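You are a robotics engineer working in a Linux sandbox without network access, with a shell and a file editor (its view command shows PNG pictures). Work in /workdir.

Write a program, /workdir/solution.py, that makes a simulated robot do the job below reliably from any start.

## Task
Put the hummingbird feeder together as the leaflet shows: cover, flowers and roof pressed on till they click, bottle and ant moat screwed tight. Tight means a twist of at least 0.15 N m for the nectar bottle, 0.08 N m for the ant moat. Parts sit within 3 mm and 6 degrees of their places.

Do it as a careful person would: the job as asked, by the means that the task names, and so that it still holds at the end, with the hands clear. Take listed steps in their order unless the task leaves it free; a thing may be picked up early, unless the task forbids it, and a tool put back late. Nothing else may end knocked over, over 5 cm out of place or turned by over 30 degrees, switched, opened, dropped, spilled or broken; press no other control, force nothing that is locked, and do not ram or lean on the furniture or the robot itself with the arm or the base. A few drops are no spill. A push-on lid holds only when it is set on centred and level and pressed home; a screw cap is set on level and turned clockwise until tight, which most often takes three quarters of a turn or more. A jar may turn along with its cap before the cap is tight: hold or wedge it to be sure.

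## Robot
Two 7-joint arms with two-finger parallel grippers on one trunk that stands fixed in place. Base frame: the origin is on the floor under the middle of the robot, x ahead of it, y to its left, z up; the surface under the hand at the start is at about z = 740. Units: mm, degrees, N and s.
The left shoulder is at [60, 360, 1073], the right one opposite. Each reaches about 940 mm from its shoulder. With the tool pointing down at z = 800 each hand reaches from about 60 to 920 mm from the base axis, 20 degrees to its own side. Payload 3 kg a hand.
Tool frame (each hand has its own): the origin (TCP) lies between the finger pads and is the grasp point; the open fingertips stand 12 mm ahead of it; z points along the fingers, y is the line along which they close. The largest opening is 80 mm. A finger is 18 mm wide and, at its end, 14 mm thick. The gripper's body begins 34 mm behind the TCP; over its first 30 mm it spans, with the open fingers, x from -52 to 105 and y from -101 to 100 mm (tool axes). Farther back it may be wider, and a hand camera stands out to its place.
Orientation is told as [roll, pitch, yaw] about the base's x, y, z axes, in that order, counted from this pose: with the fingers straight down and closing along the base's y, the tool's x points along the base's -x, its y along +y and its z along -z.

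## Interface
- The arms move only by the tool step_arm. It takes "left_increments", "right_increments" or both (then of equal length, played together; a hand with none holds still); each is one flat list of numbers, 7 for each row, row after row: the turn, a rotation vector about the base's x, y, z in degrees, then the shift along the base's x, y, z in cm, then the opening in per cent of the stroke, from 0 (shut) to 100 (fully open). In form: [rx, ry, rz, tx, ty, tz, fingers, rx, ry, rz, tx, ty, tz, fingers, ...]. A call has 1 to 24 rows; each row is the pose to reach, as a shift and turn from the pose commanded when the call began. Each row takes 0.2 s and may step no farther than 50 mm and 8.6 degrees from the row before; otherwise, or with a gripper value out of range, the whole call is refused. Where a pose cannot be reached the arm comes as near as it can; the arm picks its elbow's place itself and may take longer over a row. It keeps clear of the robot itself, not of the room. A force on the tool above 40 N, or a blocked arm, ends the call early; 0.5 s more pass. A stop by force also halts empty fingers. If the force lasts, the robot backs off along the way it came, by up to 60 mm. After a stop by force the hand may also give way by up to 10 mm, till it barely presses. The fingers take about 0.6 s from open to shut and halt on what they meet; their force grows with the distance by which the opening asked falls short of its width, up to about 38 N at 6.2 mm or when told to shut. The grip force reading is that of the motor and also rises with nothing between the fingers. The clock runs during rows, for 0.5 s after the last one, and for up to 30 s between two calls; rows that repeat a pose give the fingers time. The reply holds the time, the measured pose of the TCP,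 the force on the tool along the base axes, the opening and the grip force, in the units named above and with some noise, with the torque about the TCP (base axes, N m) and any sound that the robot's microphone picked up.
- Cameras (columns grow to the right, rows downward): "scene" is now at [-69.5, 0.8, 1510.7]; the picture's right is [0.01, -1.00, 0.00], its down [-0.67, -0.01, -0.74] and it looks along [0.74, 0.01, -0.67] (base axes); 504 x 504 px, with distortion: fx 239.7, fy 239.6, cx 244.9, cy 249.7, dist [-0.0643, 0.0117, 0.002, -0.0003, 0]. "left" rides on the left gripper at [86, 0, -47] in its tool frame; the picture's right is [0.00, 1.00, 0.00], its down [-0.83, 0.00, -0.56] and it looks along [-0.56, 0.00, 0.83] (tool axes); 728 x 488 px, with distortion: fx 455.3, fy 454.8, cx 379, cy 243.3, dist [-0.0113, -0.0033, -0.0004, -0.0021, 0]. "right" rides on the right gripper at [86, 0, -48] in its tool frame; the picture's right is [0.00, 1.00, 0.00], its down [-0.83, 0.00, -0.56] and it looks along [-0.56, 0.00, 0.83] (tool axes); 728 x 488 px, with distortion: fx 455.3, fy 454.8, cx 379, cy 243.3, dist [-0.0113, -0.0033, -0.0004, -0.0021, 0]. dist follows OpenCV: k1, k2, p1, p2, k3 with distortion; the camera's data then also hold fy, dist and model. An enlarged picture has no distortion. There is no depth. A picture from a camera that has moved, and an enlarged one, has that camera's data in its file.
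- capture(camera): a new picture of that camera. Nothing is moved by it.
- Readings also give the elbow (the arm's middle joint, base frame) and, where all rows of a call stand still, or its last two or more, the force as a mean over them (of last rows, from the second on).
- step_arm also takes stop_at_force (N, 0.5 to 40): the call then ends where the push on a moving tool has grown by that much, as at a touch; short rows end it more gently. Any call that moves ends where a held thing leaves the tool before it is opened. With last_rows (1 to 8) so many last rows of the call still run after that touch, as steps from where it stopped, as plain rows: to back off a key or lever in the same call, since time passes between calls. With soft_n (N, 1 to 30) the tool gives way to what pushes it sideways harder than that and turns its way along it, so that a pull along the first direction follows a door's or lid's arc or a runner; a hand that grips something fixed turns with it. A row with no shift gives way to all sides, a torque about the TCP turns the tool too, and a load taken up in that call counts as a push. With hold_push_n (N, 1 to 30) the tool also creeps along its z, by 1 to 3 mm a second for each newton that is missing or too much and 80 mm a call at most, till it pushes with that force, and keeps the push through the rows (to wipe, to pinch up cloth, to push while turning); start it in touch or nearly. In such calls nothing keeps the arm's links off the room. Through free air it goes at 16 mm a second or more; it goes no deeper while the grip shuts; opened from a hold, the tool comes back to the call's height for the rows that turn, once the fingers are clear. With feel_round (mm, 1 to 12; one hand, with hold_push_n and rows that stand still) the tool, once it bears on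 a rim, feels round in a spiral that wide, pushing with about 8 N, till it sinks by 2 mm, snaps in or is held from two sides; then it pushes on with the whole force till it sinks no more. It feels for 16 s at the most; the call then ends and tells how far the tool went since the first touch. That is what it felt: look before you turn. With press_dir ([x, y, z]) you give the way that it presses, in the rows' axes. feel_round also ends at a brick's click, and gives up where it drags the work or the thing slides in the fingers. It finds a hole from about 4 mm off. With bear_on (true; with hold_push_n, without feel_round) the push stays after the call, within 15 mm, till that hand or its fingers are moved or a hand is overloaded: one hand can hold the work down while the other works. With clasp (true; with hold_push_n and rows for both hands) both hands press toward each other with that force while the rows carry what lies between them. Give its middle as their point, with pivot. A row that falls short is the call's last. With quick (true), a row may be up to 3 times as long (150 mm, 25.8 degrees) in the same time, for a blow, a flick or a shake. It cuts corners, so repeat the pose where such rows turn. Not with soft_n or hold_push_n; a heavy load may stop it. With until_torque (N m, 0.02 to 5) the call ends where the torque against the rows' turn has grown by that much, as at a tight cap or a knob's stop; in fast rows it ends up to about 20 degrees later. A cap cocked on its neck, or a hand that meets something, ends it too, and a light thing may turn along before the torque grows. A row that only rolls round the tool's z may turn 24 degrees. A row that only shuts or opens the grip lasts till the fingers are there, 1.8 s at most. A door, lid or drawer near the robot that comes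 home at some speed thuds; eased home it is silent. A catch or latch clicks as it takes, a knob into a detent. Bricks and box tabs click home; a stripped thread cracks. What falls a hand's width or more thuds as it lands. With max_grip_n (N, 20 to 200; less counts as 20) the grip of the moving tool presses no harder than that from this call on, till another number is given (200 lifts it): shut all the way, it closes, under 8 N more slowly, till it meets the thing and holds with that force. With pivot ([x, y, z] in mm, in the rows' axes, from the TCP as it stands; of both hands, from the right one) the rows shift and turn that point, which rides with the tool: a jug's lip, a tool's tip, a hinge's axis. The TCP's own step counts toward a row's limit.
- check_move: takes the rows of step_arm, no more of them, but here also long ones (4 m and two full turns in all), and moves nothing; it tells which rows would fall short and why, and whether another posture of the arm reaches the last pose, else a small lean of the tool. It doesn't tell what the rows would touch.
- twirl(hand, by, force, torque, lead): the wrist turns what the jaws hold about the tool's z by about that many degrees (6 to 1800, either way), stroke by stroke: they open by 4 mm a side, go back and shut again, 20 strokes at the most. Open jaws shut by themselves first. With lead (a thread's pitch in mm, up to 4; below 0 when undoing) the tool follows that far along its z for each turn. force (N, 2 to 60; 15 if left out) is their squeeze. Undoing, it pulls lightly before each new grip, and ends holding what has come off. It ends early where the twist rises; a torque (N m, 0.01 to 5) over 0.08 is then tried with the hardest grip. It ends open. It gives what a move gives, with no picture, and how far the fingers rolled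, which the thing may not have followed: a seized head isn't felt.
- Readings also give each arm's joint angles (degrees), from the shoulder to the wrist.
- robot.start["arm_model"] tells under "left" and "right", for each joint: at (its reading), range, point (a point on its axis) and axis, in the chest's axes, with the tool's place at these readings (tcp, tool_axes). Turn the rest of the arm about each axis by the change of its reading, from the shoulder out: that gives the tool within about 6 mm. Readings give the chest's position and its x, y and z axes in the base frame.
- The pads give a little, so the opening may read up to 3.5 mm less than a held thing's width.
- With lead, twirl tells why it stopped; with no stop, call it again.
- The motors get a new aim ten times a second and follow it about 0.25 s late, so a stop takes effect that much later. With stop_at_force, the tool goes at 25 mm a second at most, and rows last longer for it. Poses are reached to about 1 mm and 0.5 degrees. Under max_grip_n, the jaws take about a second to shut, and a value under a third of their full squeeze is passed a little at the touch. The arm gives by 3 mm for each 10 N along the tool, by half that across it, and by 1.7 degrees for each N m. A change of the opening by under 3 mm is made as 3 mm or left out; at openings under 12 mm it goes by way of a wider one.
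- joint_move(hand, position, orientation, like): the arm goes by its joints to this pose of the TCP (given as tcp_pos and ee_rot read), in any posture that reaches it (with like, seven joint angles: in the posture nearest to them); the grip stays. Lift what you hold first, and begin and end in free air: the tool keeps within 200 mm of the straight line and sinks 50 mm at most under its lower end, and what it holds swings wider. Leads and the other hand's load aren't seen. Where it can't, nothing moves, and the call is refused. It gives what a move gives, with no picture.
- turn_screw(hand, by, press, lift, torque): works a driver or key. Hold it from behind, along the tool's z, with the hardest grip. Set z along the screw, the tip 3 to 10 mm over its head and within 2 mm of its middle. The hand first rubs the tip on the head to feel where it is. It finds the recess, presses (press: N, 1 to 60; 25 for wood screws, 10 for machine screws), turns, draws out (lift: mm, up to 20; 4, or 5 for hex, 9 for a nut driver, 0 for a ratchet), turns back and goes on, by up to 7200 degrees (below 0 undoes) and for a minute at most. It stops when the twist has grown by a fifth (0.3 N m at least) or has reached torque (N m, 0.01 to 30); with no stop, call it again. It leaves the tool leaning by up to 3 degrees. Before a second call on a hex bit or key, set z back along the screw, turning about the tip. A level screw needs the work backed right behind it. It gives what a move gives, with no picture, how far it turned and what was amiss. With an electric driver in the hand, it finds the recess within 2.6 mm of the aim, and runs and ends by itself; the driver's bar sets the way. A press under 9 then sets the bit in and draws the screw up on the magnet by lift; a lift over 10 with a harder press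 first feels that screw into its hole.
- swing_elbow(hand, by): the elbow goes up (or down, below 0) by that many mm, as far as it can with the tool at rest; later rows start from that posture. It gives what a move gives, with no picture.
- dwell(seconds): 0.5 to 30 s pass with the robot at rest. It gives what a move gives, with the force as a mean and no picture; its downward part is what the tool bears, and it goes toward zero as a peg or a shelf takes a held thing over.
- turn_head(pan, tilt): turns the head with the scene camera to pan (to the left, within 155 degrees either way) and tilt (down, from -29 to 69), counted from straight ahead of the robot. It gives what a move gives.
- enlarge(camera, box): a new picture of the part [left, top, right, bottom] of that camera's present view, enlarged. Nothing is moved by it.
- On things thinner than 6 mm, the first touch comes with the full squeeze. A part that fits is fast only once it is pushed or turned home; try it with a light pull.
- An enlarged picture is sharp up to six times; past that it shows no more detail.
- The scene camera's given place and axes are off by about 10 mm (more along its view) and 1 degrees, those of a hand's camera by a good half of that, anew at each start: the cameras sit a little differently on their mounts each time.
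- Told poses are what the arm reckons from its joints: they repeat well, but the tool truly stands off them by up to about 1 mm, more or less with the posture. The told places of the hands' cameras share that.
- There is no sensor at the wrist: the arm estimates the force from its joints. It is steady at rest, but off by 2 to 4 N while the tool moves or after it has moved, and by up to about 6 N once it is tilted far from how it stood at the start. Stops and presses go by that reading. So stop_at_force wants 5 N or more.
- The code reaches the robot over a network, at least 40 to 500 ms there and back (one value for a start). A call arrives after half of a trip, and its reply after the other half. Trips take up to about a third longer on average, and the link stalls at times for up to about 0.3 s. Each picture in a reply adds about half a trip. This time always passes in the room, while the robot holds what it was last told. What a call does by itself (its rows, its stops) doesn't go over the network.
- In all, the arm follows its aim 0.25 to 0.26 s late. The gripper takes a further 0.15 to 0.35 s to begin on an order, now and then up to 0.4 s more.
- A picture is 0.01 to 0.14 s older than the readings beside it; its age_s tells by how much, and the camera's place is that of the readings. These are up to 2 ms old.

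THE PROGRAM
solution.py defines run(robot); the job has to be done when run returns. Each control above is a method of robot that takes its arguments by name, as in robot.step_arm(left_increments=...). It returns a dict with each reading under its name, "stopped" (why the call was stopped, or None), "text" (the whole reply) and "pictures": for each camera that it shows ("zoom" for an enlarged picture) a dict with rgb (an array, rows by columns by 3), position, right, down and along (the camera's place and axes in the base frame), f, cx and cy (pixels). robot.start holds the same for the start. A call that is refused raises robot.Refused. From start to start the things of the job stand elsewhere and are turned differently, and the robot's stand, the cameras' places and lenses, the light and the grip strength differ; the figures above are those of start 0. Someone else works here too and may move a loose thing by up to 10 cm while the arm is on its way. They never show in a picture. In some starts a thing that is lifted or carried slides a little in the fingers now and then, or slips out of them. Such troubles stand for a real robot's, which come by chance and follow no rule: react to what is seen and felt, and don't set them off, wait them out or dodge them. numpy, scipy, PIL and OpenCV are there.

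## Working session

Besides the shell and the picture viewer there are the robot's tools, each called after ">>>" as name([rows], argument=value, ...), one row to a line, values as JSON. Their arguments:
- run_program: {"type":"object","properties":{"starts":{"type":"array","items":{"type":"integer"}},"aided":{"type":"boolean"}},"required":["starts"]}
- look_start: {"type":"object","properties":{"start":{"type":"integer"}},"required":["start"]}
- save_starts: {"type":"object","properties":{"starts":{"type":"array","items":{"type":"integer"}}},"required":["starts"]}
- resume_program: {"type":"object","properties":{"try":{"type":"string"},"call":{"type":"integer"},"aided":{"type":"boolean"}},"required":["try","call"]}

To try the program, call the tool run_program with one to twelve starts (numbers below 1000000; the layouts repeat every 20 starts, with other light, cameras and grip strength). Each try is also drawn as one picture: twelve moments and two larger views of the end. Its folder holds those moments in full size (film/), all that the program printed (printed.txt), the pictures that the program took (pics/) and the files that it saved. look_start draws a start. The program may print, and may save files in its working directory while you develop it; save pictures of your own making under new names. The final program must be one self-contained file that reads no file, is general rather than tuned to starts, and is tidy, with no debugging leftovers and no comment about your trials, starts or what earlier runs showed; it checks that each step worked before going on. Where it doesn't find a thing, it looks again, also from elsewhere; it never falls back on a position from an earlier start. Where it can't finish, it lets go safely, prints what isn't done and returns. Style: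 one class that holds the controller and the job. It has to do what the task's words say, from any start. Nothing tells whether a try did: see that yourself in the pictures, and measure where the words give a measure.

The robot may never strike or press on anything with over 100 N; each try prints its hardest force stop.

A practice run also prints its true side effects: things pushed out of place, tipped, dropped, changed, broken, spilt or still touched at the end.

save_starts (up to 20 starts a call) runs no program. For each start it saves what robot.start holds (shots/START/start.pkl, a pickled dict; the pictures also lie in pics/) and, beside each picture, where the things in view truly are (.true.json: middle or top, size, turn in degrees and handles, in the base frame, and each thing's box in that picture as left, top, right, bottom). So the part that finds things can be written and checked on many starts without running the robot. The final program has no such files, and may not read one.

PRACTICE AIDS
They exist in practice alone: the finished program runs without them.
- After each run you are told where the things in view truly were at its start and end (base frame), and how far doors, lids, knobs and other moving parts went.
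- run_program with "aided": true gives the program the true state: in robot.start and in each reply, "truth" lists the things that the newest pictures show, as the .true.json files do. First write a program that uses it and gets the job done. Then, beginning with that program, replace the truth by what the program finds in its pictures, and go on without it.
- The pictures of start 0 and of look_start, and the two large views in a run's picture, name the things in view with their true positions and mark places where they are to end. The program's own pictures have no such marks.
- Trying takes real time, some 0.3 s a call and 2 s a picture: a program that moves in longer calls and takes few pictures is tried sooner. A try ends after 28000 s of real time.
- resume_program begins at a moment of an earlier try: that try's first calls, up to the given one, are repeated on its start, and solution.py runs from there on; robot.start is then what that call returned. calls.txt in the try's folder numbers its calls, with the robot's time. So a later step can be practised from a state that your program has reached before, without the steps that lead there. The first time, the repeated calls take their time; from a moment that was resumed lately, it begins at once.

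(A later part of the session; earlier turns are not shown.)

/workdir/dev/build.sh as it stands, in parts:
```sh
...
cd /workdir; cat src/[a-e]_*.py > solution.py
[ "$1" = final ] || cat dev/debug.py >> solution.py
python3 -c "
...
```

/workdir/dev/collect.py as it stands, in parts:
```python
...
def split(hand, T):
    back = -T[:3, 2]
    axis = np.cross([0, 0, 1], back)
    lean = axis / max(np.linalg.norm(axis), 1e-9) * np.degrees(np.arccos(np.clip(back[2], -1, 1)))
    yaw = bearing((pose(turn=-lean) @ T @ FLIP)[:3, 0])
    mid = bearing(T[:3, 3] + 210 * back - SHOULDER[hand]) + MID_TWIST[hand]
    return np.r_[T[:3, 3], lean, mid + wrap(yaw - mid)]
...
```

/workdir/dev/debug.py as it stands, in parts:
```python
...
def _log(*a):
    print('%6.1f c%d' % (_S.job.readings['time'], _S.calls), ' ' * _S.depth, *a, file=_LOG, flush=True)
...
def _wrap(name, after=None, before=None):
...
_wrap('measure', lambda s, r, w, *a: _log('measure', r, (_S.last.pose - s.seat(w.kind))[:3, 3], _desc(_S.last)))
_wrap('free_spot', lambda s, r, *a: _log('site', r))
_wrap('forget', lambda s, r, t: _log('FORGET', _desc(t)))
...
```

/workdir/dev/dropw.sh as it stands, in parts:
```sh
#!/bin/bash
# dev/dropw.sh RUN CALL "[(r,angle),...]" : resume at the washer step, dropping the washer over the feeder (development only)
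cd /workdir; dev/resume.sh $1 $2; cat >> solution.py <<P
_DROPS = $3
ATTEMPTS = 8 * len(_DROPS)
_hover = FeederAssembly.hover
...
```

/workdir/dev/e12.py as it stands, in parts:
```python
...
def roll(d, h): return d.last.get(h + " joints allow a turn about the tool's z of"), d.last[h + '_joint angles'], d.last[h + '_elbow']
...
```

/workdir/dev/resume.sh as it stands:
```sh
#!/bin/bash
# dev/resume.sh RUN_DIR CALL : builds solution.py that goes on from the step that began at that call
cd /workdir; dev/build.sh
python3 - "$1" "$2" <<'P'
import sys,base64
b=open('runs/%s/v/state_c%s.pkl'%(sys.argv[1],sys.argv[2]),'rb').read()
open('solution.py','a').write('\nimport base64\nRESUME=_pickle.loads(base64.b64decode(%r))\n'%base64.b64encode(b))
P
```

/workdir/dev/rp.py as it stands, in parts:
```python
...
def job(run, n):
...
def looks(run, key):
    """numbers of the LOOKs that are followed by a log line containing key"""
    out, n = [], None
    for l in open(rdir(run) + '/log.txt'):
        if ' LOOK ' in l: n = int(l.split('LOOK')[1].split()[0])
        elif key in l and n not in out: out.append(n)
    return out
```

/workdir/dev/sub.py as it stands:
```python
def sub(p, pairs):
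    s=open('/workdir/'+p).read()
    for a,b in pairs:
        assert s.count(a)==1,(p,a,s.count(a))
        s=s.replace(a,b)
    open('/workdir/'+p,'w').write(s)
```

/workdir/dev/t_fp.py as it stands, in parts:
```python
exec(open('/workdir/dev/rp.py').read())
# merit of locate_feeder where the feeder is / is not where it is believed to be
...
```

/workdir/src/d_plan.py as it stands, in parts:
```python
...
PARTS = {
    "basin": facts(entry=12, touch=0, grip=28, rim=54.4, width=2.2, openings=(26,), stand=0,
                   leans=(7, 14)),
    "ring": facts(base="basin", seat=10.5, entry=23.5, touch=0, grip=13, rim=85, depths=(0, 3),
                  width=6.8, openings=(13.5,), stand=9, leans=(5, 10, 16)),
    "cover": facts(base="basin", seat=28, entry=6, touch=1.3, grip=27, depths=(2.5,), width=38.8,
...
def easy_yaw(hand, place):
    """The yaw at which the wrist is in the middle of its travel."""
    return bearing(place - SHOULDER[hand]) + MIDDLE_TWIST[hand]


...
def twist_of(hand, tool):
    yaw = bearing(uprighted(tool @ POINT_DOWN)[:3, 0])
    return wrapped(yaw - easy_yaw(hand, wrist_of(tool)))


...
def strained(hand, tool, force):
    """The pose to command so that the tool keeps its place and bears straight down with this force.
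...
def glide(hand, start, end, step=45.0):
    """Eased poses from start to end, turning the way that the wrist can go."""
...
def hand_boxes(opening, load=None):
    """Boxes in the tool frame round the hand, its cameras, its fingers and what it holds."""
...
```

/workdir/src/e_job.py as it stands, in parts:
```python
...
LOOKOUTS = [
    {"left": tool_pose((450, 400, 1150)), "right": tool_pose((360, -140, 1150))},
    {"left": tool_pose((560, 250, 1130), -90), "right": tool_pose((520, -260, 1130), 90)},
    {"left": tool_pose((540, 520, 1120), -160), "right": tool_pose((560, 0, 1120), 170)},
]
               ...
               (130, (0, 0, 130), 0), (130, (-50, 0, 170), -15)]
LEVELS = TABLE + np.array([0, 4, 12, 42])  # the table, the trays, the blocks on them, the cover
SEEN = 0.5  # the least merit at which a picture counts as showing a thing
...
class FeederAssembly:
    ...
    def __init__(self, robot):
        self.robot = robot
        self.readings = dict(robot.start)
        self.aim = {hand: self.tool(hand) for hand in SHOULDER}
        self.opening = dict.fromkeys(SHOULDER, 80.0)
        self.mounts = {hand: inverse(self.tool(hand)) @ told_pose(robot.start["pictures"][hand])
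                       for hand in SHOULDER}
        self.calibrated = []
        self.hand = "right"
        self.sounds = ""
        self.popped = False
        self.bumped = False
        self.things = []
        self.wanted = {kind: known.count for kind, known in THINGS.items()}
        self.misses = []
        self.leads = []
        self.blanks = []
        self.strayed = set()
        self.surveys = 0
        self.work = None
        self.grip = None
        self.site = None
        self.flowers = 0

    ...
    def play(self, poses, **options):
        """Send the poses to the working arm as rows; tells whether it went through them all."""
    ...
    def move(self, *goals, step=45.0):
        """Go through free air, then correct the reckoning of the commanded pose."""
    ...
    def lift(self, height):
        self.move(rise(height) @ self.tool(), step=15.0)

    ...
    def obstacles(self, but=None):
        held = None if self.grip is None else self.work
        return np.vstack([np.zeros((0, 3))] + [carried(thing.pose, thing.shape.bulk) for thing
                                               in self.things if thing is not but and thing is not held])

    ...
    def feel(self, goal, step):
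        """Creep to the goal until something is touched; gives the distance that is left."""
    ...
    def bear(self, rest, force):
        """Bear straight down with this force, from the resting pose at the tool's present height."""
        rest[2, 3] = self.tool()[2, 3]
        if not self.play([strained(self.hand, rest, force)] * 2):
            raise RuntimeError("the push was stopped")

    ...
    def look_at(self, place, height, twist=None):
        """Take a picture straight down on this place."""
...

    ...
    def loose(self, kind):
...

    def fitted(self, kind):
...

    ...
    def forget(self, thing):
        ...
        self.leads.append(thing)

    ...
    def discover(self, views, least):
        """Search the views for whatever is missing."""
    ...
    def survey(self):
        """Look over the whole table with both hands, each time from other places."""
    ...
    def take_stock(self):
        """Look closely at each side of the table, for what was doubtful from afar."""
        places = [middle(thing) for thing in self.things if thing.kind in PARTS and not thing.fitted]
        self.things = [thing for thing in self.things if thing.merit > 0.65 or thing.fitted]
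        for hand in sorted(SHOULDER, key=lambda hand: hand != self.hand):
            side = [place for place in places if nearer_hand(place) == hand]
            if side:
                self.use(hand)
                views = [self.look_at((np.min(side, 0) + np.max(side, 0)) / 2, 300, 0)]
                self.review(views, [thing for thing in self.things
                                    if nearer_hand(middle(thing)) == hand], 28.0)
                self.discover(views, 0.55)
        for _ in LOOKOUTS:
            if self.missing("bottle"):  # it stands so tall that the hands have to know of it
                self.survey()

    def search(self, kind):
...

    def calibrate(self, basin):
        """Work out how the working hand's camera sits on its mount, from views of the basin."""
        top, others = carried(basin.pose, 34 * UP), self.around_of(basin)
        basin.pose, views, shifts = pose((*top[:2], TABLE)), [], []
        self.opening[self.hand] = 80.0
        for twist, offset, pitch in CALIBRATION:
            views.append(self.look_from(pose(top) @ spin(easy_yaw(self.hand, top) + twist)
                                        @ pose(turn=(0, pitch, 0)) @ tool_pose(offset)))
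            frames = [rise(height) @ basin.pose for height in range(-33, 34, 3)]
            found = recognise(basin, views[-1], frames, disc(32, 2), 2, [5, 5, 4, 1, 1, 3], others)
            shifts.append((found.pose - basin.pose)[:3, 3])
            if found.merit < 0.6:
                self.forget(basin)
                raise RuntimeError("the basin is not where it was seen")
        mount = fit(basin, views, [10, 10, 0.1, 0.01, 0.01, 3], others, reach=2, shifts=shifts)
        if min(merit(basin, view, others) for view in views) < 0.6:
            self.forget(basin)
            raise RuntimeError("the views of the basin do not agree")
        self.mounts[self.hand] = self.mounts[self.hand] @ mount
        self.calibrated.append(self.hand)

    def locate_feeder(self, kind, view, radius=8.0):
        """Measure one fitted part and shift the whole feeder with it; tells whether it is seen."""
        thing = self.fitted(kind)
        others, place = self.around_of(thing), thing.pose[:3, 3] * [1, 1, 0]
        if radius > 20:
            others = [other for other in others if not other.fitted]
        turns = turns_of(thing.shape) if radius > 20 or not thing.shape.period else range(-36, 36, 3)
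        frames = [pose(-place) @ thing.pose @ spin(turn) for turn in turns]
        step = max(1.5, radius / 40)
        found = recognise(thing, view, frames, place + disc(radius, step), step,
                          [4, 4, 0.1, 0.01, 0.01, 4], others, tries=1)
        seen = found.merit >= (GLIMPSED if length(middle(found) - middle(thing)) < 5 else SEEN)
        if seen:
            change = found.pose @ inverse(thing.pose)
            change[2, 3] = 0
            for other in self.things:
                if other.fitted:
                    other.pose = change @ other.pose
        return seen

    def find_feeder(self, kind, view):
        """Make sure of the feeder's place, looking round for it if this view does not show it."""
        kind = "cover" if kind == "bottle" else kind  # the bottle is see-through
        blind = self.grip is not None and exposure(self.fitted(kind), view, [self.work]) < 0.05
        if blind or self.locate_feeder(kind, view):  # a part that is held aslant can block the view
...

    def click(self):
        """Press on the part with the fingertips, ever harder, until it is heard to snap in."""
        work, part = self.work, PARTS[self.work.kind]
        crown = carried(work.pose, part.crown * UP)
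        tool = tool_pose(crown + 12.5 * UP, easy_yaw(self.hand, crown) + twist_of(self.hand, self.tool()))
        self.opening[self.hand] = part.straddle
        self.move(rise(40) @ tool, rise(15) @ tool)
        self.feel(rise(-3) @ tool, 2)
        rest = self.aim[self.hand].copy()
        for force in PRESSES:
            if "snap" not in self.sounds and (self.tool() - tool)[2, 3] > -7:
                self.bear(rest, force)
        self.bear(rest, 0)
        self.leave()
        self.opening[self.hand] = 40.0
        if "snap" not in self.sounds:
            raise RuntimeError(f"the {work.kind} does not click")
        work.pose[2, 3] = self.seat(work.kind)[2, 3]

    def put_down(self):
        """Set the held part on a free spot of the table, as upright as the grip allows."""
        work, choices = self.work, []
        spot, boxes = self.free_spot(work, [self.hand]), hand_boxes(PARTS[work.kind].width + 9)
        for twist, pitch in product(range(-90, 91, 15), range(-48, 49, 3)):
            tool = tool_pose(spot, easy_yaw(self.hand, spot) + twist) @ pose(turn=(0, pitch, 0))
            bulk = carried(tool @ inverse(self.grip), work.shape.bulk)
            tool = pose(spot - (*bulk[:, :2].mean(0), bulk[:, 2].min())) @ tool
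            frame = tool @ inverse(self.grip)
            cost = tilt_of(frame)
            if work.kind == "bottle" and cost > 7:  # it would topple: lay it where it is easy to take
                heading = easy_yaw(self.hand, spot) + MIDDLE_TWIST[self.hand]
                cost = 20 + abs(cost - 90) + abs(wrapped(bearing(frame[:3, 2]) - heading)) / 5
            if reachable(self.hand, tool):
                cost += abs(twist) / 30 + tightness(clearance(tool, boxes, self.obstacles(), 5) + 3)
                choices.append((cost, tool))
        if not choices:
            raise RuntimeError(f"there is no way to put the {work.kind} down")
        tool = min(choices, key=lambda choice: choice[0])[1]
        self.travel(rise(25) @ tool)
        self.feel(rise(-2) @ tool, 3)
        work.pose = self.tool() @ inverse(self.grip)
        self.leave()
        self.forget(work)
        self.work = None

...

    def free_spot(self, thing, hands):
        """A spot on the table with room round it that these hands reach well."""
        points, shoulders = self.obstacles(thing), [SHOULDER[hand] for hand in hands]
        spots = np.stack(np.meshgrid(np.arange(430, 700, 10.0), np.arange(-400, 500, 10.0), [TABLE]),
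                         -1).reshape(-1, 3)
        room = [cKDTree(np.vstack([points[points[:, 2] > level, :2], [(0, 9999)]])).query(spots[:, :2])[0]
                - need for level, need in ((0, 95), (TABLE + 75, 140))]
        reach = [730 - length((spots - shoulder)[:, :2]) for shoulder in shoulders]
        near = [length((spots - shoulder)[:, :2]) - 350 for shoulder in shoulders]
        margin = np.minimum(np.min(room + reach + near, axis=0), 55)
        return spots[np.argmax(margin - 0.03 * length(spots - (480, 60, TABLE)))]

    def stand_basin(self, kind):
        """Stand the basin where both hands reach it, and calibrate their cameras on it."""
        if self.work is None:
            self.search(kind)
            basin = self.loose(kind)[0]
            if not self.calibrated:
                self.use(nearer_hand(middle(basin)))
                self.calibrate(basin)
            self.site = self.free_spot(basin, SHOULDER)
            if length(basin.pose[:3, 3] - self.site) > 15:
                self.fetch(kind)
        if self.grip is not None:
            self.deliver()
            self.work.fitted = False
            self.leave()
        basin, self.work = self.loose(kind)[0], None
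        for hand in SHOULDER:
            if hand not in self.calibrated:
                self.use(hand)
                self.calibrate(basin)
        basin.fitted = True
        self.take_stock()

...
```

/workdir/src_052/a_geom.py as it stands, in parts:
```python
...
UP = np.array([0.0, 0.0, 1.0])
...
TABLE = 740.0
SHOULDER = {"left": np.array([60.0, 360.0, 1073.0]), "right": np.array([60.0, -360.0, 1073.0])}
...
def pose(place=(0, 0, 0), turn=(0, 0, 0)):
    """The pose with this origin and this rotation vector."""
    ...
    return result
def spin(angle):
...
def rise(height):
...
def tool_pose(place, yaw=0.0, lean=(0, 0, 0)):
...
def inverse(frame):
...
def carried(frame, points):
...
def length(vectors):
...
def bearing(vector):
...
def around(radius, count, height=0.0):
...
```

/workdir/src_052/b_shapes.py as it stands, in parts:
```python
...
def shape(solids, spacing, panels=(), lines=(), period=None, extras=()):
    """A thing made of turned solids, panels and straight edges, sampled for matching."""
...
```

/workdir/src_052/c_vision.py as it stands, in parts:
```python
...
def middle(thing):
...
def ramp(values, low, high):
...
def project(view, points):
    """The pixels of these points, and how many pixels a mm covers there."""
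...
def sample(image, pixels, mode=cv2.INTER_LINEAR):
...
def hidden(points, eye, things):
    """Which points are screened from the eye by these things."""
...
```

```bash
cd /workdir; n=$(grep -n "LANDED" runs/054_start140/log.txt | sed -n 3p | cut -d: -f1); sed -n "$((n-1)),$((n+22))p" runs/054_start140/log.txt | sed -E "s/ +/ /g" | cut -c1-140; python3 - <<E
import cv2,numpy as np,re
L=open('runs/054_start140/log.txt').read().split('\n')[$n-3:]
ns=[int(l.split('LOOK')[1].split()[0]) for l in L if ' LOOK ' in l][:6]
ims=[cv2.resize(cv2.imread(f'runs/054_start140/v/{n:03d}.jpg'),None,fx=.6,fy=.6,interpolation=cv2.INTER_AREA) for n in ns]
cv2.imwrite('pics/a.png',np.vstack([np.hstack(ims[:3]),np.hstack(ims[3:])]))
E
```

```text
 493.4 c55 LOOK 12 right [439.6 106. 872.3] tw-0 sl0 j7 -31.0 cpu18
 493.4 c55 LANDED [407.0, 127.0, 753.0] 62
 493.4 c55 RAISE deliver RuntimeError('injected drop')
 493.4 c55 FORGET washer [439.8 105.1 858.8] T6.1 y-83 m0.83 ERR [ 32.7 -21.7 108.3] trueT62 y150
 494.9 c56 ARM right {} [439.7, 106.0, 872.3] [-0.3, -0.1, 95.8] F [0.7, 1.1, 0.8] M [0.01, 0.1, -0.02] w 41.8 []
 497.9 c59 LOOK 13 right [482.1 108.7 937.9] tw1 sl0 j7 -35.2 cpu18
 497.9 c59 measure False [ 2. -0.5 1.5] washer [483.6 121. 784. ] T1.9 y4 m0.10 ERR [76.6 -6. 33.5] trueT62 y150
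 497.9 c59 search_feeder []
 503.6 c61 LOOK 14 right [469.9 115.8 937.2] tw-71 sl0 j7 32.1 cpu21
 503.6 c61 measure False [-1.5 -1.2 3.1] washer [480.2 120.2 785.6] T3.8 y4 m0.06 ERR [73. -6.9 35.1] trueT62 y150
 503.6 c61 search_feeder []
 510.9 c63 LOOK 15 right [494.6 118. 937.5] tw71 sl0 j7 -100.5 cpu24
 510.9 c63 measure False [1.1 1.1 1.5] washer [482.7 122.5 784. ] T2.9 y4 m0.00 ERR [75.9 -4.5 33.5] trueT62 y150
 510.9 c63 search_feeder []
 522.6 c67 LOOK 16 left [420.8 159.9 980. ] tw3 sl0 j7 -37.0 cpu27
 529.2 c69 LOOK 17 left [496.9 116.6 980. ] tw-95 sl0 j7 -139.8 cpu29
 538.3 c72 LOOK 18 left [382.5 93.9 980. ] tw96 sl0 j7 52.7 cpu32
 545.3 c74 LOOK 19 left [ 560.4 249.8 1130.3] tw-33 sl0 j7 -73.5 cpu35
 552.4 c77 LOOK 20 right [ 520.3 -259.6 1130.1] tw33 sl0 j7 -84.2 cpu36
 552.4 c77 observe True roof [791.7 401.5 741.2] T0.0 y0 m0.68 ERR [ 7.7 12.5 -4.8] trueT0 y-78
 552.4 c77 observe True moat [ 706. -237.3 741.1] T0.0 y0 m0.85 ERR [ 1. 0.7 -2.9] trueT0 y-96
 552.4 c77 observe True perch tray [716.9 472.6 740.1] T0.0 y11 m0.73
 552.4 c77 observe True flower tray [ 715.5 -134.3 740. ] T0.0 y-6 m0.82
 552.4 c77 observe True bottle [ 771.1 -176.1 745.3] T0.0 y-0 m0.79 ERR [-0.9 -1.1 1.3] trueT0 y-96
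```

View /workdir/pics/a.png

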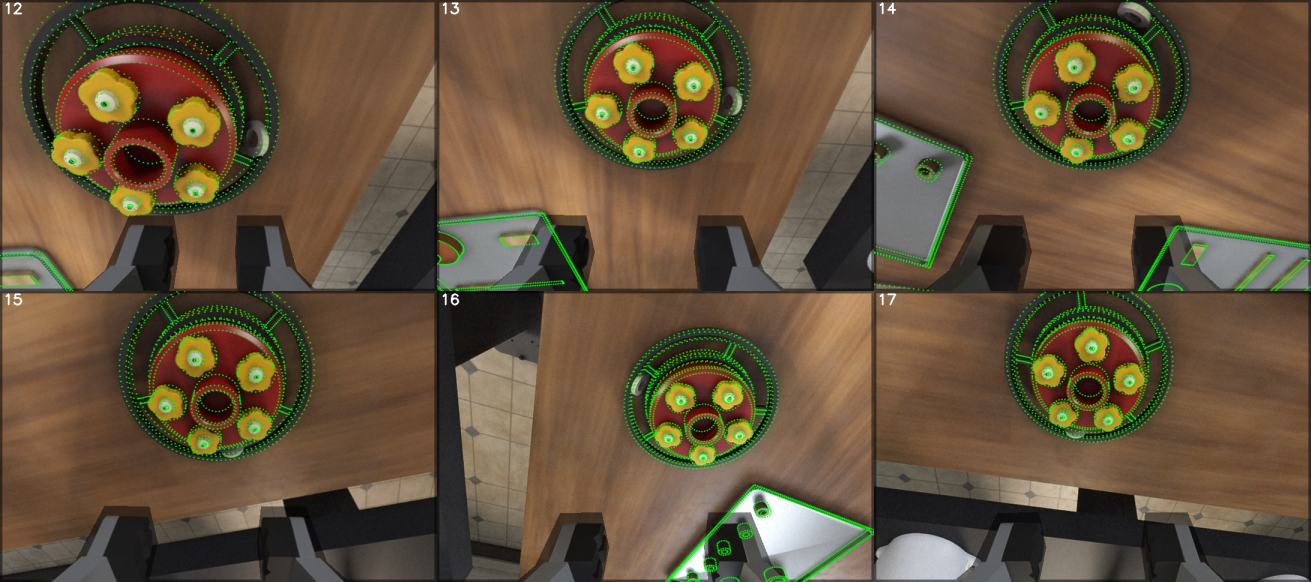

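```bash
cd /workdir && cat > /tmp/t7.py <<'E'
exec(open('dev/rp.py').read())
def white(j,v):
    c=j.fitted('cover').pose[:3,3]*[1,1,0]+TABLE*UP
    spots=c+np.vstack([around(r,90,h) for r,h in ((68,5),(71,12),(75,16),(78,22),(84,24),(94,5))])
    px=project(v,spots)[0]
    w=sample(v.colours['white'],px)*sample(v.free,px,cv2.INTER_NEAREST)*~hidden(spots,v.camera[:3,3],j.things)
    w=w.reshape(-1,90); s=sum(np.roll(w,k,1) for k in range(-2,3))
    return s.sum(0).max(), 4*s.sum(0).argmax(), s[:,s.sum(0).argmax()]
for n in range(12,19):
    j,v=job('054_140',n); print(n,white(j,v))
R=[]
for d in sorted(glob.glob('runs/04[67]_start*')+glob.glob('runs/051_start*')):
    run=os.path.basename(d).replace('start','')
    ns=looks(run,'] washer [')
    if not ns: continue
    j,v=job(run,ns[-1]); w=white(j,v); R.append((round(float(w[0]),1),run,ns[-1],int(w[1]),w[2].round(1).tolist()))
R.sort(reverse=True); print(len(R)); [print(r) for r in R[:7]]; print([r[0] for r in R])
E
python3 /tmp/t7.py; grep "new washer" runs/054_start140/log.txt | sed -E "s/ +/ /g" | cut -c1-100 | sed -n 1,7p
```

```text
12 (np.float32(8.832628), np.int64(180), array([0. , 1. , 3. , 4.8, 0. , 0. ], dtype=float32))
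13 (np.float32(8.932076), np.int64(176), array([0. , 1. , 2.1, 5. , 0.9, 0. ], dtype=float32))
14 (np.float32(8.288844), np.int64(176), array([0. , 1. , 2.2, 5. , 0.1, 0. ], dtype=float32))
15 (np.float32(6.533109), np.int64(176), array([0. , 0. , 1. , 4.6, 1. , 0. ], dtype=float32))
16 (np.float32(11.1178), np.int64(176), array([0. , 1.5, 3.1, 4.5, 2.1, 0. ], dtype=float32))
17 (np.float32(6.1350484), np.int64(176), array([0. , 0. , 1.1, 4.2, 0.8, 0. ], dtype=float32))
18 (np.float32(20.38094), np.int64(176), array([3.6, 2.8, 5. , 5. , 4. , 0. ], dtype=float32))
33
(11.9, '047_132', 57, 132, [1.7000000476837158, 4.300000190734863, 3.5, 0.0, 2.4000000953674316, 0.0])
(9.7, '051_139', 52, 328, [0.0, 0.0, 4.900000095367432, 0.0, 4.800000190734863, 0.0])
(8.6, '046_126', 55, 340, [0.0, 0.0, 4.199999809265137, 0.0, 4.400000095367432, 0.0])
(6.8, '051_145', 65, 344, [0.0, 0.0, 2.4000000953674316, 0.0, 4.400000095367432, 0.0])
(6.7, '051_142', 53, 32, [0.8999999761581421, 1.0, 0.8999999761581421, 0.0, 3.299999952316284, 0.6000000238418579])
(6.6, '051_140', 51, 8, [0.699999988079071, 3.0999999046325684, 2.700000047683716, 0.0, 0.10000000149011612, 0.0])
(6.3, '046_118', 56, 64, [1.0, 1.0, 1.0, 0.30000001192092896, 3.0, 0.0])
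[11.9, 9.7, 8.6, 6.8, 6.7, 6.6, 6.3, 5.9, 5.9, 5.4, 5.4, 5.3, 5.0, 4.9, 4.7, 4.6, 4.5, 4.0, 4.0, 4.0, 3.9, 3.9, 3.5, 3.5, 3.3, 3.2, 3.0, 2.9, 2.8, 2.7, 2.5, 1.8, 1.7]
 575.9 c84 new washer [256.3 -66.6 761.2] T57.1 y138 m0.53 ERR [-149.2 -195. 9.6] trueT62 y150
 691.7 c119 new washer [255.2 -67.2 759.1] T45.0 y142 m0.54 ERR [-150.4 -195.2 7.9] trueT62 y150
 806.8 c154 new washer [291.4 172.8 762.1] T43.9 y-135 m0.52 ERR [-114.4 47. 10.9] trueT62 y150
1056.2 c225 new washer [ 593.7 -225. 755. ] T14.6 y-85 m0.57 ERR [ 186.5 -351.3 4.4] trueT62 y150
1128.4 c247 new washer [288.5 -68.1 750.3] T1.1 y-0 m0.51 ERR [-118.4 -195.1 -0.2] trueT62 y150
1248.4 c282 new washer [293.3 175.6 764.5] T44.7 y-135 m0.54 ERR [-112.5 49.8 13.2] trueT62 y150
1425.4 c331 new washer [ 593.7 -226.1 754.3] T14.0 y-73 m0.56 ERR [ 186.5 -352.5 3.7] trueT62 y150
```

```bash
cd /workdir && python3 - <<'E'
s=open('/tmp/t7.py').read()
s=s.replace("w=sample(v.colours['white'],px)*","pal=sample(v.image,px).min(1); ref=np.median(v.image.max(2)); w=ramp(pal/ref,0.85,1.05)*sample(v.colours['white'],px)*").replace("return s.sum(0).max(), 4*s.sum(0).argmax(), s[:,s.sum(0).argmax()]","return round(float(s.sum(0).max()),1), int(4*s.sum(0).argmax()), s[:,s.sum(0).argmax()], round(float(np.sort(pal/ref)[-4]),2)").replace("w[2].round(1).tolist()","str(w[2]),w[3]")
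open('/tmp/t7.py','w').write(s)
E
python3 /tmp/t7.py
```

```text
12 (2.7, 176, array([0. , 0. , 0.3, 2.5, 0. , 0. ], dtype=float32), 1.29)
13 (2.0, 176, array([0. , 0. , 0.1, 1.9, 0. , 0. ], dtype=float32), 1.18)
14 (3.4, 176, array([0. , 0. , 0.4, 3. , 0. , 0. ], dtype=float32), 1.23)
15 (1.0, 176, array([0. , 0. , 0.1, 0.9, 0. , 0. ], dtype=float32), 1.21)
16 (3.4, 176, array([0. , 0. , 0.5, 2.9, 0. , 0. ], dtype=float32), 1.18)
17 (1.7, 176, array([0. , 0. , 0.4, 1.3, 0. , 0. ], dtype=float32), 1.23)
18 (8.2, 176, array([0. , 0. , 3.8, 4.4, 0. , 0. ], dtype=float32), 1.18)
33
(3.7, '051_139', 52, 320, '[0.  0.  0.8 0.  2.9 0. ]', 1.02)
(2.3, '046_126', 55, 328, '[0.  0.  0.2 0.  2.1 0. ]', 1.21)
(1.7, '046_112', 56, 304, '[0.  0.  0.  0.  1.7 0. ]', 1.23)
(1.4, '046_114', 51, 324, '[0.  0.  0.  0.  1.4 0. ]', 1.19)
(1.3, '046_123', 56, 320, '[0.  0.  0.  0.  1.3 0. ]', 1.18)
(1.2, '051_145', 65, 324, '[0.  0.  0.  0.  1.2 0. ]', 1.06)
(1.0, '051_150', 51, 188, '[1. 0. 0. 0. 0. 0.]', 1.35)
[3.7, 2.3, 1.7, 1.4, 1.3, 1.2, 1.0, 0.7, 0.6, 0.6, 0.4, 0.2, 0.2, 0.1, 0.1, 0.1, 0.1, 0.1, 0.1, 0.0, 0.0, 0.0, 0.0, 0.0, 0.0, 0.0, 0.0, 0.0, 0.0, 0.0, 0.0, 0.0, 0.0]
```

```bash
cd /workdir && cat > /tmp/p3.py <<'E'
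exec(open('dev/sub.py').read())
s=open('src/d_plan.py').read()
s+='''
def roomiest(spots, points, hands):
    """The spot on the table that is best clear of these points and in reach of these hands."""
    room = [cKDTree(np.vstack([points[points[:, 2] > level, :2], [(0, 9999)]])).query(spots[:, :2])[0]
            - need for level, need in ((0, 95), (TABLE + 75, 140))]
    spans = np.array([length((spots - SHOULDER[hand])[:, :2]) for hand in hands])
    margin = np.min([*room, *(730 - spans), *(spans - 350), spots[:, 0] - 375], axis=0)
    return spots[np.argmax(np.minimum(margin, 55) - 0.03 * length(spots - (480, 60, TABLE)))]

'''
open('src/d_plan.py','w').write(s)
s=open('src/e_job.py').read()
a=s.index('    def free_spot('); b=s.index('    def stand_basin(')
s=s[:a]+s[b:]
open('src/e_job.py','w').write(s)
sub('src/e_job.py',[
('''LEVELS = TABLE''','''SPOTS = np.stack(np.meshgrid(np.arange(430, 700, 10.0), np.arange(-400, 500, 10.0), [TABLE]),
                 -1).reshape(-1, 3)
RING_SLOT = np.vstack([around(radius, 90, height)
                       for radius, height in ((68, 5), (71, 12), (75, 16), (78, 22))])
LEVELS = TABLE'''),
('''        self.surveys = 0
''','''        self.surveys = 0
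        self.slides = 0
'''),
('''        spot, boxes = self.free_spot(work, [self.hand]), hand_boxes(PARTS[work.kind].width + 9)
''','''        spot = roomiest(SPOTS, self.obstacles(), [self.hand])
        boxes = hand_boxes(PARTS[work.kind].width + 9)
'''),
('self.site = self.free_spot(basin, SHOULDER)','self.site = roomiest(SPOTS, self.obstacles(basin), SHOULDER)'),
('''    def click(self):
        """Press on the part with the fingertips, ever harder, until it is heard to snap in."""
        work, part = self.work, PARTS[self.work.kind]
        crown = carried(work.pose, part.crown * UP)
        tool = tool_pose(crown + 12.5 * UP, easy_yaw(self.hand, crown) + twist_of(self.hand, self.tool()))
        self.opening[self.hand] = part.straddle
        self.move(rise(40) @ tool, rise(15) @ tool)
        self.feel(rise(-3) @ tool, 2)
        rest = self.aim[self.hand].copy()
''','''    def touch_crown(self, thing):
        """Set the fingertips on top of the part; gives the pose at which they should meet it."""
        crown = carried(thing.pose, PARTS[thing.kind].crown * UP)
        tool = tool_pose(crown + 12.5 * UP, easy_yaw(self.hand, crown) + twist_of(self.hand, self.tool()))
        self.opening[self.hand] = PARTS[thing.kind].straddle
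        self.move(rise(40) @ tool, rise(15) @ tool)
        self.feel(rise(-3) @ tool, 2)
        return tool

    def click(self):
        """Press on the part with the fingertips, ever harder, until it is heard to snap in."""
        work, tool = self.work, self.touch_crown(self.work)
        rest = self.aim[self.hand].copy()
'''),
('''    def put_down(self):
''','''    def free_washer(self):
        """Slide the feeder away from the washer, if that is caught in the perch ring."""
        cover, washers = self.fitted("cover"), self.loose("washer")
        if any(length((middle(washer) - self.site)[:2]) > 100 or middle(washer)[2] > TABLE + 21
               for washer in washers):
            return
        self.slides += 1
        place = self.whitest_in_ring()
        for washer in washers:
            place = middle(washer)
            self.forget(washer)
        ways = np.array([80 * spin(bearing(self.site - place) + swerve)[:3, 0] for swerve in (0, -40, 40)])
        others = [carried(thing.pose, thing.shape.bulk) for thing in self.things if not thing.fitted]
        way = roomiest(self.site + ways, np.vstack([np.zeros((0, 3)), *others]), SHOULDER) - self.site
        self.touch_crown(cover)
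        rest = self.aim[self.hand].copy()
        self.bear(rest, 9)
        self.play([strained(self.hand, tool, 9) for tool in glide(self.hand, rest, pose(way) @ rest, 6)])
        self.shift_feeder(pose((self.tool() - rest)[:3, 3] * [1, 1, 0]))
        self.lift(45)
        view = self.look_at(place + way / 2, 200)
        self.find_feeder("cover", view)
        self.discover([view], 0.6)

    def put_down(self):
'''),
('''    def calibrate(self, basin):
''','''    def whitest_in_ring(self):
        """The place in the slot of the perch ring that looks whitest from three sides."""
        white = 0
        for twist in (-90, 90, 0):
            view = self.look_at(self.site, 240, twist)
            self.find_feeder("cover", view)
            spots = self.site + RING_SLOT
            pixels, seen = project(view, spots)[0], ~hidden(spots, view.camera[:3, 3], self.things)
            white += seen * sample(view.colours["white"], pixels) * sample(view.image, pixels).min(1) ** 4
        white = white.reshape(-1, 90).sum(0)
        return spots[np.argmax(sum(np.roll(white, step) for step in range(-2, 3)))]

    def calibrate(self, basin):
'''),
('''            change = found.pose @ inverse(thing.pose)
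            change[2, 3] = 0
            for other in self.things:
                if other.fitted:
                    other.pose = change @ other.pose
        return seen
''','''            change = found.pose @ inverse(thing.pose)
            change[2, 3] = 0
            self.shift_feeder(change)
        return seen

    def shift_feeder(self, change):
        for thing in self.things:
            if thing.fitted:
                thing.pose = change @ thing.pose
        self.site = self.fitted("basin").pose[:3, 3].copy()
'''),
('''        for _ in LOOKOUTS:
            if not self.work and not self.loose(kind):
                self.survey()
''','''        if kind == "washer" and kind in self.strayed and not self.work and self.slides < 3:
            self.free_washer()
        for _ in LOOKOUTS:
            if not self.work and not self.loose(kind):
                self.survey()
'''),
])
sub('dev/debug.py',[("_wrap('free_spot', lambda s, r, *a: _log('site', r))","_wrap('whitest_in_ring', lambda s, r, *a: _log('whitest', r, 'site', s.site))\n_wrap('free_washer', lambda s, r, *a: _log('freed', s.site, [(o['centre'], o['tilt']) for o in _S.truth if o['name'] == 'neck washer']))")])
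sub('dev/dropw.sh',[("ATTEMPTS = 8 * len(_DROPS)","ATTEMPTS = 2 * len(_DROPS) + 4")])
E
python3 /tmp/p3.py && grep -n "self.site" src/e_job.py | cut -c1-120; dev/dropw.sh 051_start140 192 "[(72,200),(70,20),(66,110),(85,290),(45,60),(26,130)]"
```

```text
52:        self.site = None
335:        near = PARTS[kind].base and places and length(places[-1] - self.site) < 130
375:            view = self.look_at(self.site, 240, twist)
377:            spots = self.site + RING_SLOT
426:        self.site = self.fitted("basin").pose[:3, 3].copy()
471:            return pose(self.site)
674:        if any(length((middle(washer) - self.site)[:2]) > 100 or middle(washer)[2] > TABLE + 21
682:        ways = np.array([80 * spin(bearing(self.site - place) + swerve)[:3, 0] for swerve in (0, -40, 40)])
684:        way = roomiest(self.site + ways, np.vstack([np.zeros((0, 3)), *others]), SHOULDER) - self.site
737:            self.site = roomiest(SPOTS, self.obstacles(basin), SHOULDER)
738:            if length(basin.pose[:3, 3] - self.site) > 15:
1767 solution.py
```

```bash
cd /workdir && ls && diff -rq src src_052; wc -l src/*.py solution.py final_053.py; ls runs | tail -20
```

```text
dev
final_053.py
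pics
runs
shots
solution.py
src
src_025
src_028
src_037
src_042
src_046
src_047
src_051
src_052
start0
tab.py
Files src/d_plan.py and src_052/d_plan.py differ
Files src/e_job.py and src_052/e_job.py differ
    93 src/a_geom.py
   124 src/b_shapes.py
   366 src/c_vision.py
   193 src/d_plan.py
   871 src/e_job.py
  1790 solution.py
  1598 final_053.py
  5035 total
051_start145
051_start146
051_start147
051_start148
051_start149
051_start150
052_start148
053_start151
053_start152
053_start153
053_start154
053_start155
053_start156
053_start157
053_start158
053_start159
053_start160
053_start161
053_start168
054_start140
```

```bash
cd /workdir && diff -ru src_052 src | head -400; cat dev/dropw.sh; cat dev/build.sh
```

```text
diff -ru src_052/d_plan.py src/d_plan.py
--- src_052/d_plan.py	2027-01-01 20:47:30.325453255 +0000
+++ src/d_plan.py	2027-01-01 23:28:50.625860800 +0000
@@ -27,8 +27,8 @@
                   crown=33.7, straddle=13),
     "moat": facts(base="roof", seat=34, entry=12, touch=3, grip=28, depths=(8,), width=49.7,
                   openings=(66, 58), tilts=(0, 51, 90), leans=(12, 38, 64, 77, 105), pitch=1, push=11),
-    "washer": facts(base="cover", seat=14.5, entry=32, touch=20, grip=13.4, width=23.5,
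-                    openings=(42,), squeeze=23.5, stand=9, leans=(14, 28)),
+    "washer": facts(base="cover", seat=14.5, entry=32, touch=20, grip=7.4, depths=(6,), width=23.5,
+                    openings=(42, 34), squeeze=23.5, stand=9, leans=(28, 14, 44, 60, 76)),
     "flower": facts(base="cover", seat=8, entry=9, touch=1, grip=15.4, depths=(4, 6, 8, 10), count=5,
                     width=28.6, openings=(40, 35), tilts=(0, 49, 90, 155), leans=(22, 70, 120, 180),
                     crown=24.3, straddle=0),
@@ -182,3 +182,12 @@
     return best
 
 
+
+def roomiest(spots, points, hands):
+    """The spot on the table that is best clear of these points and in reach of these hands."""
+    room = [cKDTree(np.vstack([points[points[:, 2] > level, :2], [(0, 9999)]])).query(spots[:, :2])[0]
+            - need for level, need in ((0, 95), (TABLE + 75, 140))]
+    spans = np.array([length((spots - SHOULDER[hand])[:, :2]) for hand in hands])
+    margin = np.min([*room, *(730 - spans), *(spans - 350), spots[:, 0] - 375], axis=0)
+    return spots[np.argmax(np.minimum(margin, 55) - 0.03 * length(spots - (480, 60, TABLE)))]
+
diff -ru src_052/e_job.py src/e_job.py
--- src_052/e_job.py	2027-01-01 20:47:30.325477195 +0000
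+++ src/e_job.py	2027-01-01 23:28:50.626556501 +0000
@@ -8,6 +8,10 @@
 ]
 CALIBRATION = [(-130, (0, 0, 130), 0), (-45, (-30, 40, 190), 0), (45, (0, -40, 130), 15),
                (130, (0, 0, 130), 0), (130, (-50, 0, 170), -15)]
+SPOTS = np.stack(np.meshgrid(np.arange(430, 700, 10.0), np.arange(-400, 500, 10.0), [TABLE]),
+                 -1).reshape(-1, 3)
+RING_SLOT = np.vstack([around(radius, 90, height)
+                       for radius, height in ((68, 5), (71, 12), (75, 16), (78, 22))])
 LEVELS = TABLE + np.array([0, 4, 12, 42])  # the table, the trays, the blocks on them, the cover
 SEEN = 0.5  # the least merit at which a picture counts as showing a thing
 GLIMPSED = 0.4  # the same for a thing that is just where it is expected
@@ -42,6 +46,7 @@
         self.blanks = []
         self.strayed = set()
         self.surveys = 0
+        self.slides = 0
         self.work = None
         self.grip = None
         self.site = None
@@ -338,6 +343,8 @@
         for twist in (-70, 70):
             if self.missing(kind) and PARTS[kind].base and not near and (places or not self.loose(kind)):
                 self.search_feeder(kind, twist)
+        if kind == "washer" and kind in self.strayed and not self.work and self.slides < 3:
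+            self.free_washer()
         for _ in LOOKOUTS:
             if not self.work and not self.loose(kind):
                 self.survey()
@@ -361,6 +368,18 @@
             if np.hypot(x, y) < 3.5 and z < part.touch + 4 and tilt_of(thing.pose) < 10:
                 self.work, thing.fitted = thing, True
 
+    def whitest_in_ring(self):
+        """The place in the slot of the perch ring that looks whitest from three sides."""
+        white = 0
+        for twist in (-90, 90, 0):
+            view = self.look_at(self.site, 240, twist)
+            self.find_feeder("cover", view)
+            spots = self.site + RING_SLOT
+            pixels, seen = project(view, spots)[0], ~hidden(spots, view.camera[:3, 3], self.things)
+            white += seen * sample(view.colours["white"], pixels) * sample(view.image, pixels).min(1) ** 4
+        white = white.reshape(-1, 90).sum(0)
+        return spots[np.argmax(sum(np.roll(white, step) for step in range(-2, 3)))]
+
     def calibrate(self, basin):
         """Work out how the working hand's camera sits on its mount, from views of the basin."""
         top, others = carried(basin.pose, 34 * UP), self.around_of(basin)
@@ -397,11 +416,15 @@
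         if seen:
             change = found.pose @ inverse(thing.pose)
             change[2, 3] = 0
-            for other in self.things:
-                if other.fitted:
-                    other.pose = change @ other.pose
+            self.shift_feeder(change)
         return seen
 
+    def shift_feeder(self, change):
+        for thing in self.things:
+            if thing.fitted:
+                thing.pose = change @ thing.pose
+        self.site = self.fitted("basin").pose[:3, 3].copy()
+
     def find_feeder(self, kind, view):
         """Make sure of the feeder's place, looking round for it if this view does not show it."""
         kind = "cover" if kind == "bottle" else kind  # the bottle is see-through
@@ -622,14 +645,18 @@
         if not self.holds():
             raise RuntimeError(f"the fingers did not get the {self.work.kind}")
 
-    def click(self):
-        """Press on the part with the fingertips, ever harder, until it is heard to snap in."""
-        work, part = self.work, PARTS[self.work.kind]
-        crown = carried(work.pose, part.crown * UP)
+    def touch_crown(self, thing):
+        """Set the fingertips on top of the part; gives the pose at which they should meet it."""
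+        crown = carried(thing.pose, PARTS[thing.kind].crown * UP)
         tool = tool_pose(crown + 12.5 * UP, easy_yaw(self.hand, crown) + twist_of(self.hand, self.tool()))
-        self.opening[self.hand] = part.straddle
+        self.opening[self.hand] = PARTS[thing.kind].straddle
         self.move(rise(40) @ tool, rise(15) @ tool)
         self.feel(rise(-3) @ tool, 2)
+        return tool
+
+    def click(self):
+        """Press on the part with the fingertips, ever harder, until it is heard to snap in."""
+        work, tool = self.work, self.touch_crown(self.work)
         rest = self.aim[self.hand].copy()
         for force in PRESSES:
             if "snap" not in self.sounds and (self.tool() - tool)[2, 3] > -7:
@@ -641,10 +668,35 @@
             raise RuntimeError(f"the {work.kind} does not click")
         work.pose[2, 3] = self.seat(work.kind)[2, 3]
 
+    def free_washer(self):
+        """Slide the feeder away from the washer, if that is caught in the perch ring."""
+        cover, washers = self.fitted("cover"), self.loose("washer")
+        if any(length((middle(washer) - self.site)[:2]) > 100 or middle(washer)[2] > TABLE + 21
+               for washer in washers):
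+            return
+        self.slides += 1
+        place = self.whitest_in_ring()
+        for washer in washers:
+            place = middle(washer)
+            self.forget(washer)
+        ways = np.array([80 * spin(bearing(self.site - place) + swerve)[:3, 0] for swerve in (0, -40, 40)])
+        others = [carried(thing.pose, thing.shape.bulk) for thing in self.things if not thing.fitted]
+        way = roomiest(self.site + ways, np.vstack([np.zeros((0, 3)), *others]), SHOULDER) - self.site
+        self.touch_crown(cover)
+        rest = self.aim[self.hand].copy()
+        self.bear(rest, 9)
+        self.play([strained(self.hand, tool, 9) for tool in glide(self.hand, rest, pose(way) @ rest, 6)])
+        self.shift_feeder(pose((self.tool() - rest)[:3, 3] * [1, 1, 0]))
+        self.lift(45)
+        view = self.look_at(place + way / 2, 200)
+        self.find_feeder("cover", view)
+        self.discover([view], 0.6)
+
     def put_down(self):
         """Set the held part on a free spot of the table, as upright as the grip allows."""
         work, choices = self.work, []
-        spot, boxes = self.free_spot(work, [self.hand]), hand_boxes(PARTS[work.kind].width + 9)
+        spot = roomiest(SPOTS, self.obstacles(), [self.hand])
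+        boxes = hand_boxes(PARTS[work.kind].width + 9)
         for twist, pitch in product(range(-90, 91, 15), range(-48, 49, 3)):
             tool = tool_pose(spot, easy_yaw(self.hand, spot) + twist) @ pose(turn=(0, pitch, 0))
             bulk = carried(tool @ inverse(self.grip), work.shape.bulk)
@@ -674,18 +726,6 @@
 
     # -- the steps
 
-    def free_spot(self, thing, hands):
-        """A spot on the table with room round it that these hands reach well."""
-        points, shoulders = self.obstacles(thing), [SHOULDER[hand] for hand in hands]
-        spots = np.stack(np.meshgrid(np.arange(430, 700, 10.0), np.arange(-400, 500, 10.0), [TABLE]),
-                         -1).reshape(-1, 3)
-        room = [cKDTree(np.vstack([points[points[:, 2] > level, :2], [(0, 9999)]])).query(spots[:, :2])[0]
-                - need for level, need in ((0, 95), (TABLE + 75, 140))]
-        reach = [730 - length((spots - shoulder)[:, :2]) for shoulder in shoulders]
-        near = [length((spots - shoulder)[:, :2]) - 350 for shoulder in shoulders]
-        margin = np.minimum(np.min(room + reach + near, axis=0), 55)
-        return spots[np.argmax(margin - 0.03 * length(spots - (480, 60, TABLE)))]
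-
     def stand_basin(self, kind):
         """Stand the basin where both hands reach it, and calibrate their cameras on it."""
         if self.work is None:
@@ -694,7 +734,7 @@
             if not self.calibrated:
                 self.use(nearer_hand(middle(basin)))
                 self.calibrate(basin)
-            self.site = self.free_spot(basin, SHOULDER)
+            self.site = roomiest(SPOTS, self.obstacles(basin), SHOULDER)
             if length(basin.pose[:3, 3] - self.site) > 15:
                 self.fetch(kind)
         if self.grip is not None:
#!/bin/bash
# dev/dropw.sh RUN CALL "[(r,angle),...]" : resume at the washer step, dropping the washer over the feeder (development only)
cd /workdir; dev/resume.sh $1 $2; cat >> solution.py <<P

_DROPS = $3
ATTEMPTS = 2 * len(_DROPS) + 4
_hover = FeederAssembly.hover
def _hover2(self):
    if self.work.kind == 'washer' and _DROPS and slant_of(self.grip) < 13:
        r, a = _DROPS.pop(0); _log('INJECT drop', r, a); print('DROP', r, a)
        at = self.fitted('cover').pose[:3, 3] + spin(a)[:3, 0] * r; at[2] = 872
        self.travel(tool_pose(at, easy_yaw(self.hand, at)))
        keep = self.opening[self.hand]
        self.jaws(34); self.play([self.aim[self.hand]] * 6); self.jaws(keep)
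        self.look(); o = [o for o in _S.truth if o['name'] == 'neck washer']
        if o: print('  landed r%.0f z%.0f T%.0f' % (length((o[0]['centre'] - at + spin(a)[:3, 0] * r)[:2]), o[0]['centre'][2], o[0]['tilt'])); _log('LANDED', o[0]['centre'], o[0]['tilt'])
        raise RuntimeError('injected drop')
    return _hover(self)
FeederAssembly.hover = _hover2
_co0 = FeederAssembly.carry_out
def _co1(self, step, *a):
    return False if a and a[0] == 'bottle' else _co0(self, step, *a)
FeederAssembly.carry_out = _co1
P
#!/bin/bash
cd /workdir; cat src/[a-e]_*.py > solution.py
[ "$1" = final ] || cat dev/debug.py >> solution.py
python3 -c "
import ast;ast.parse(open('/workdir/solution.py').read())"; wc -l solution.py
```

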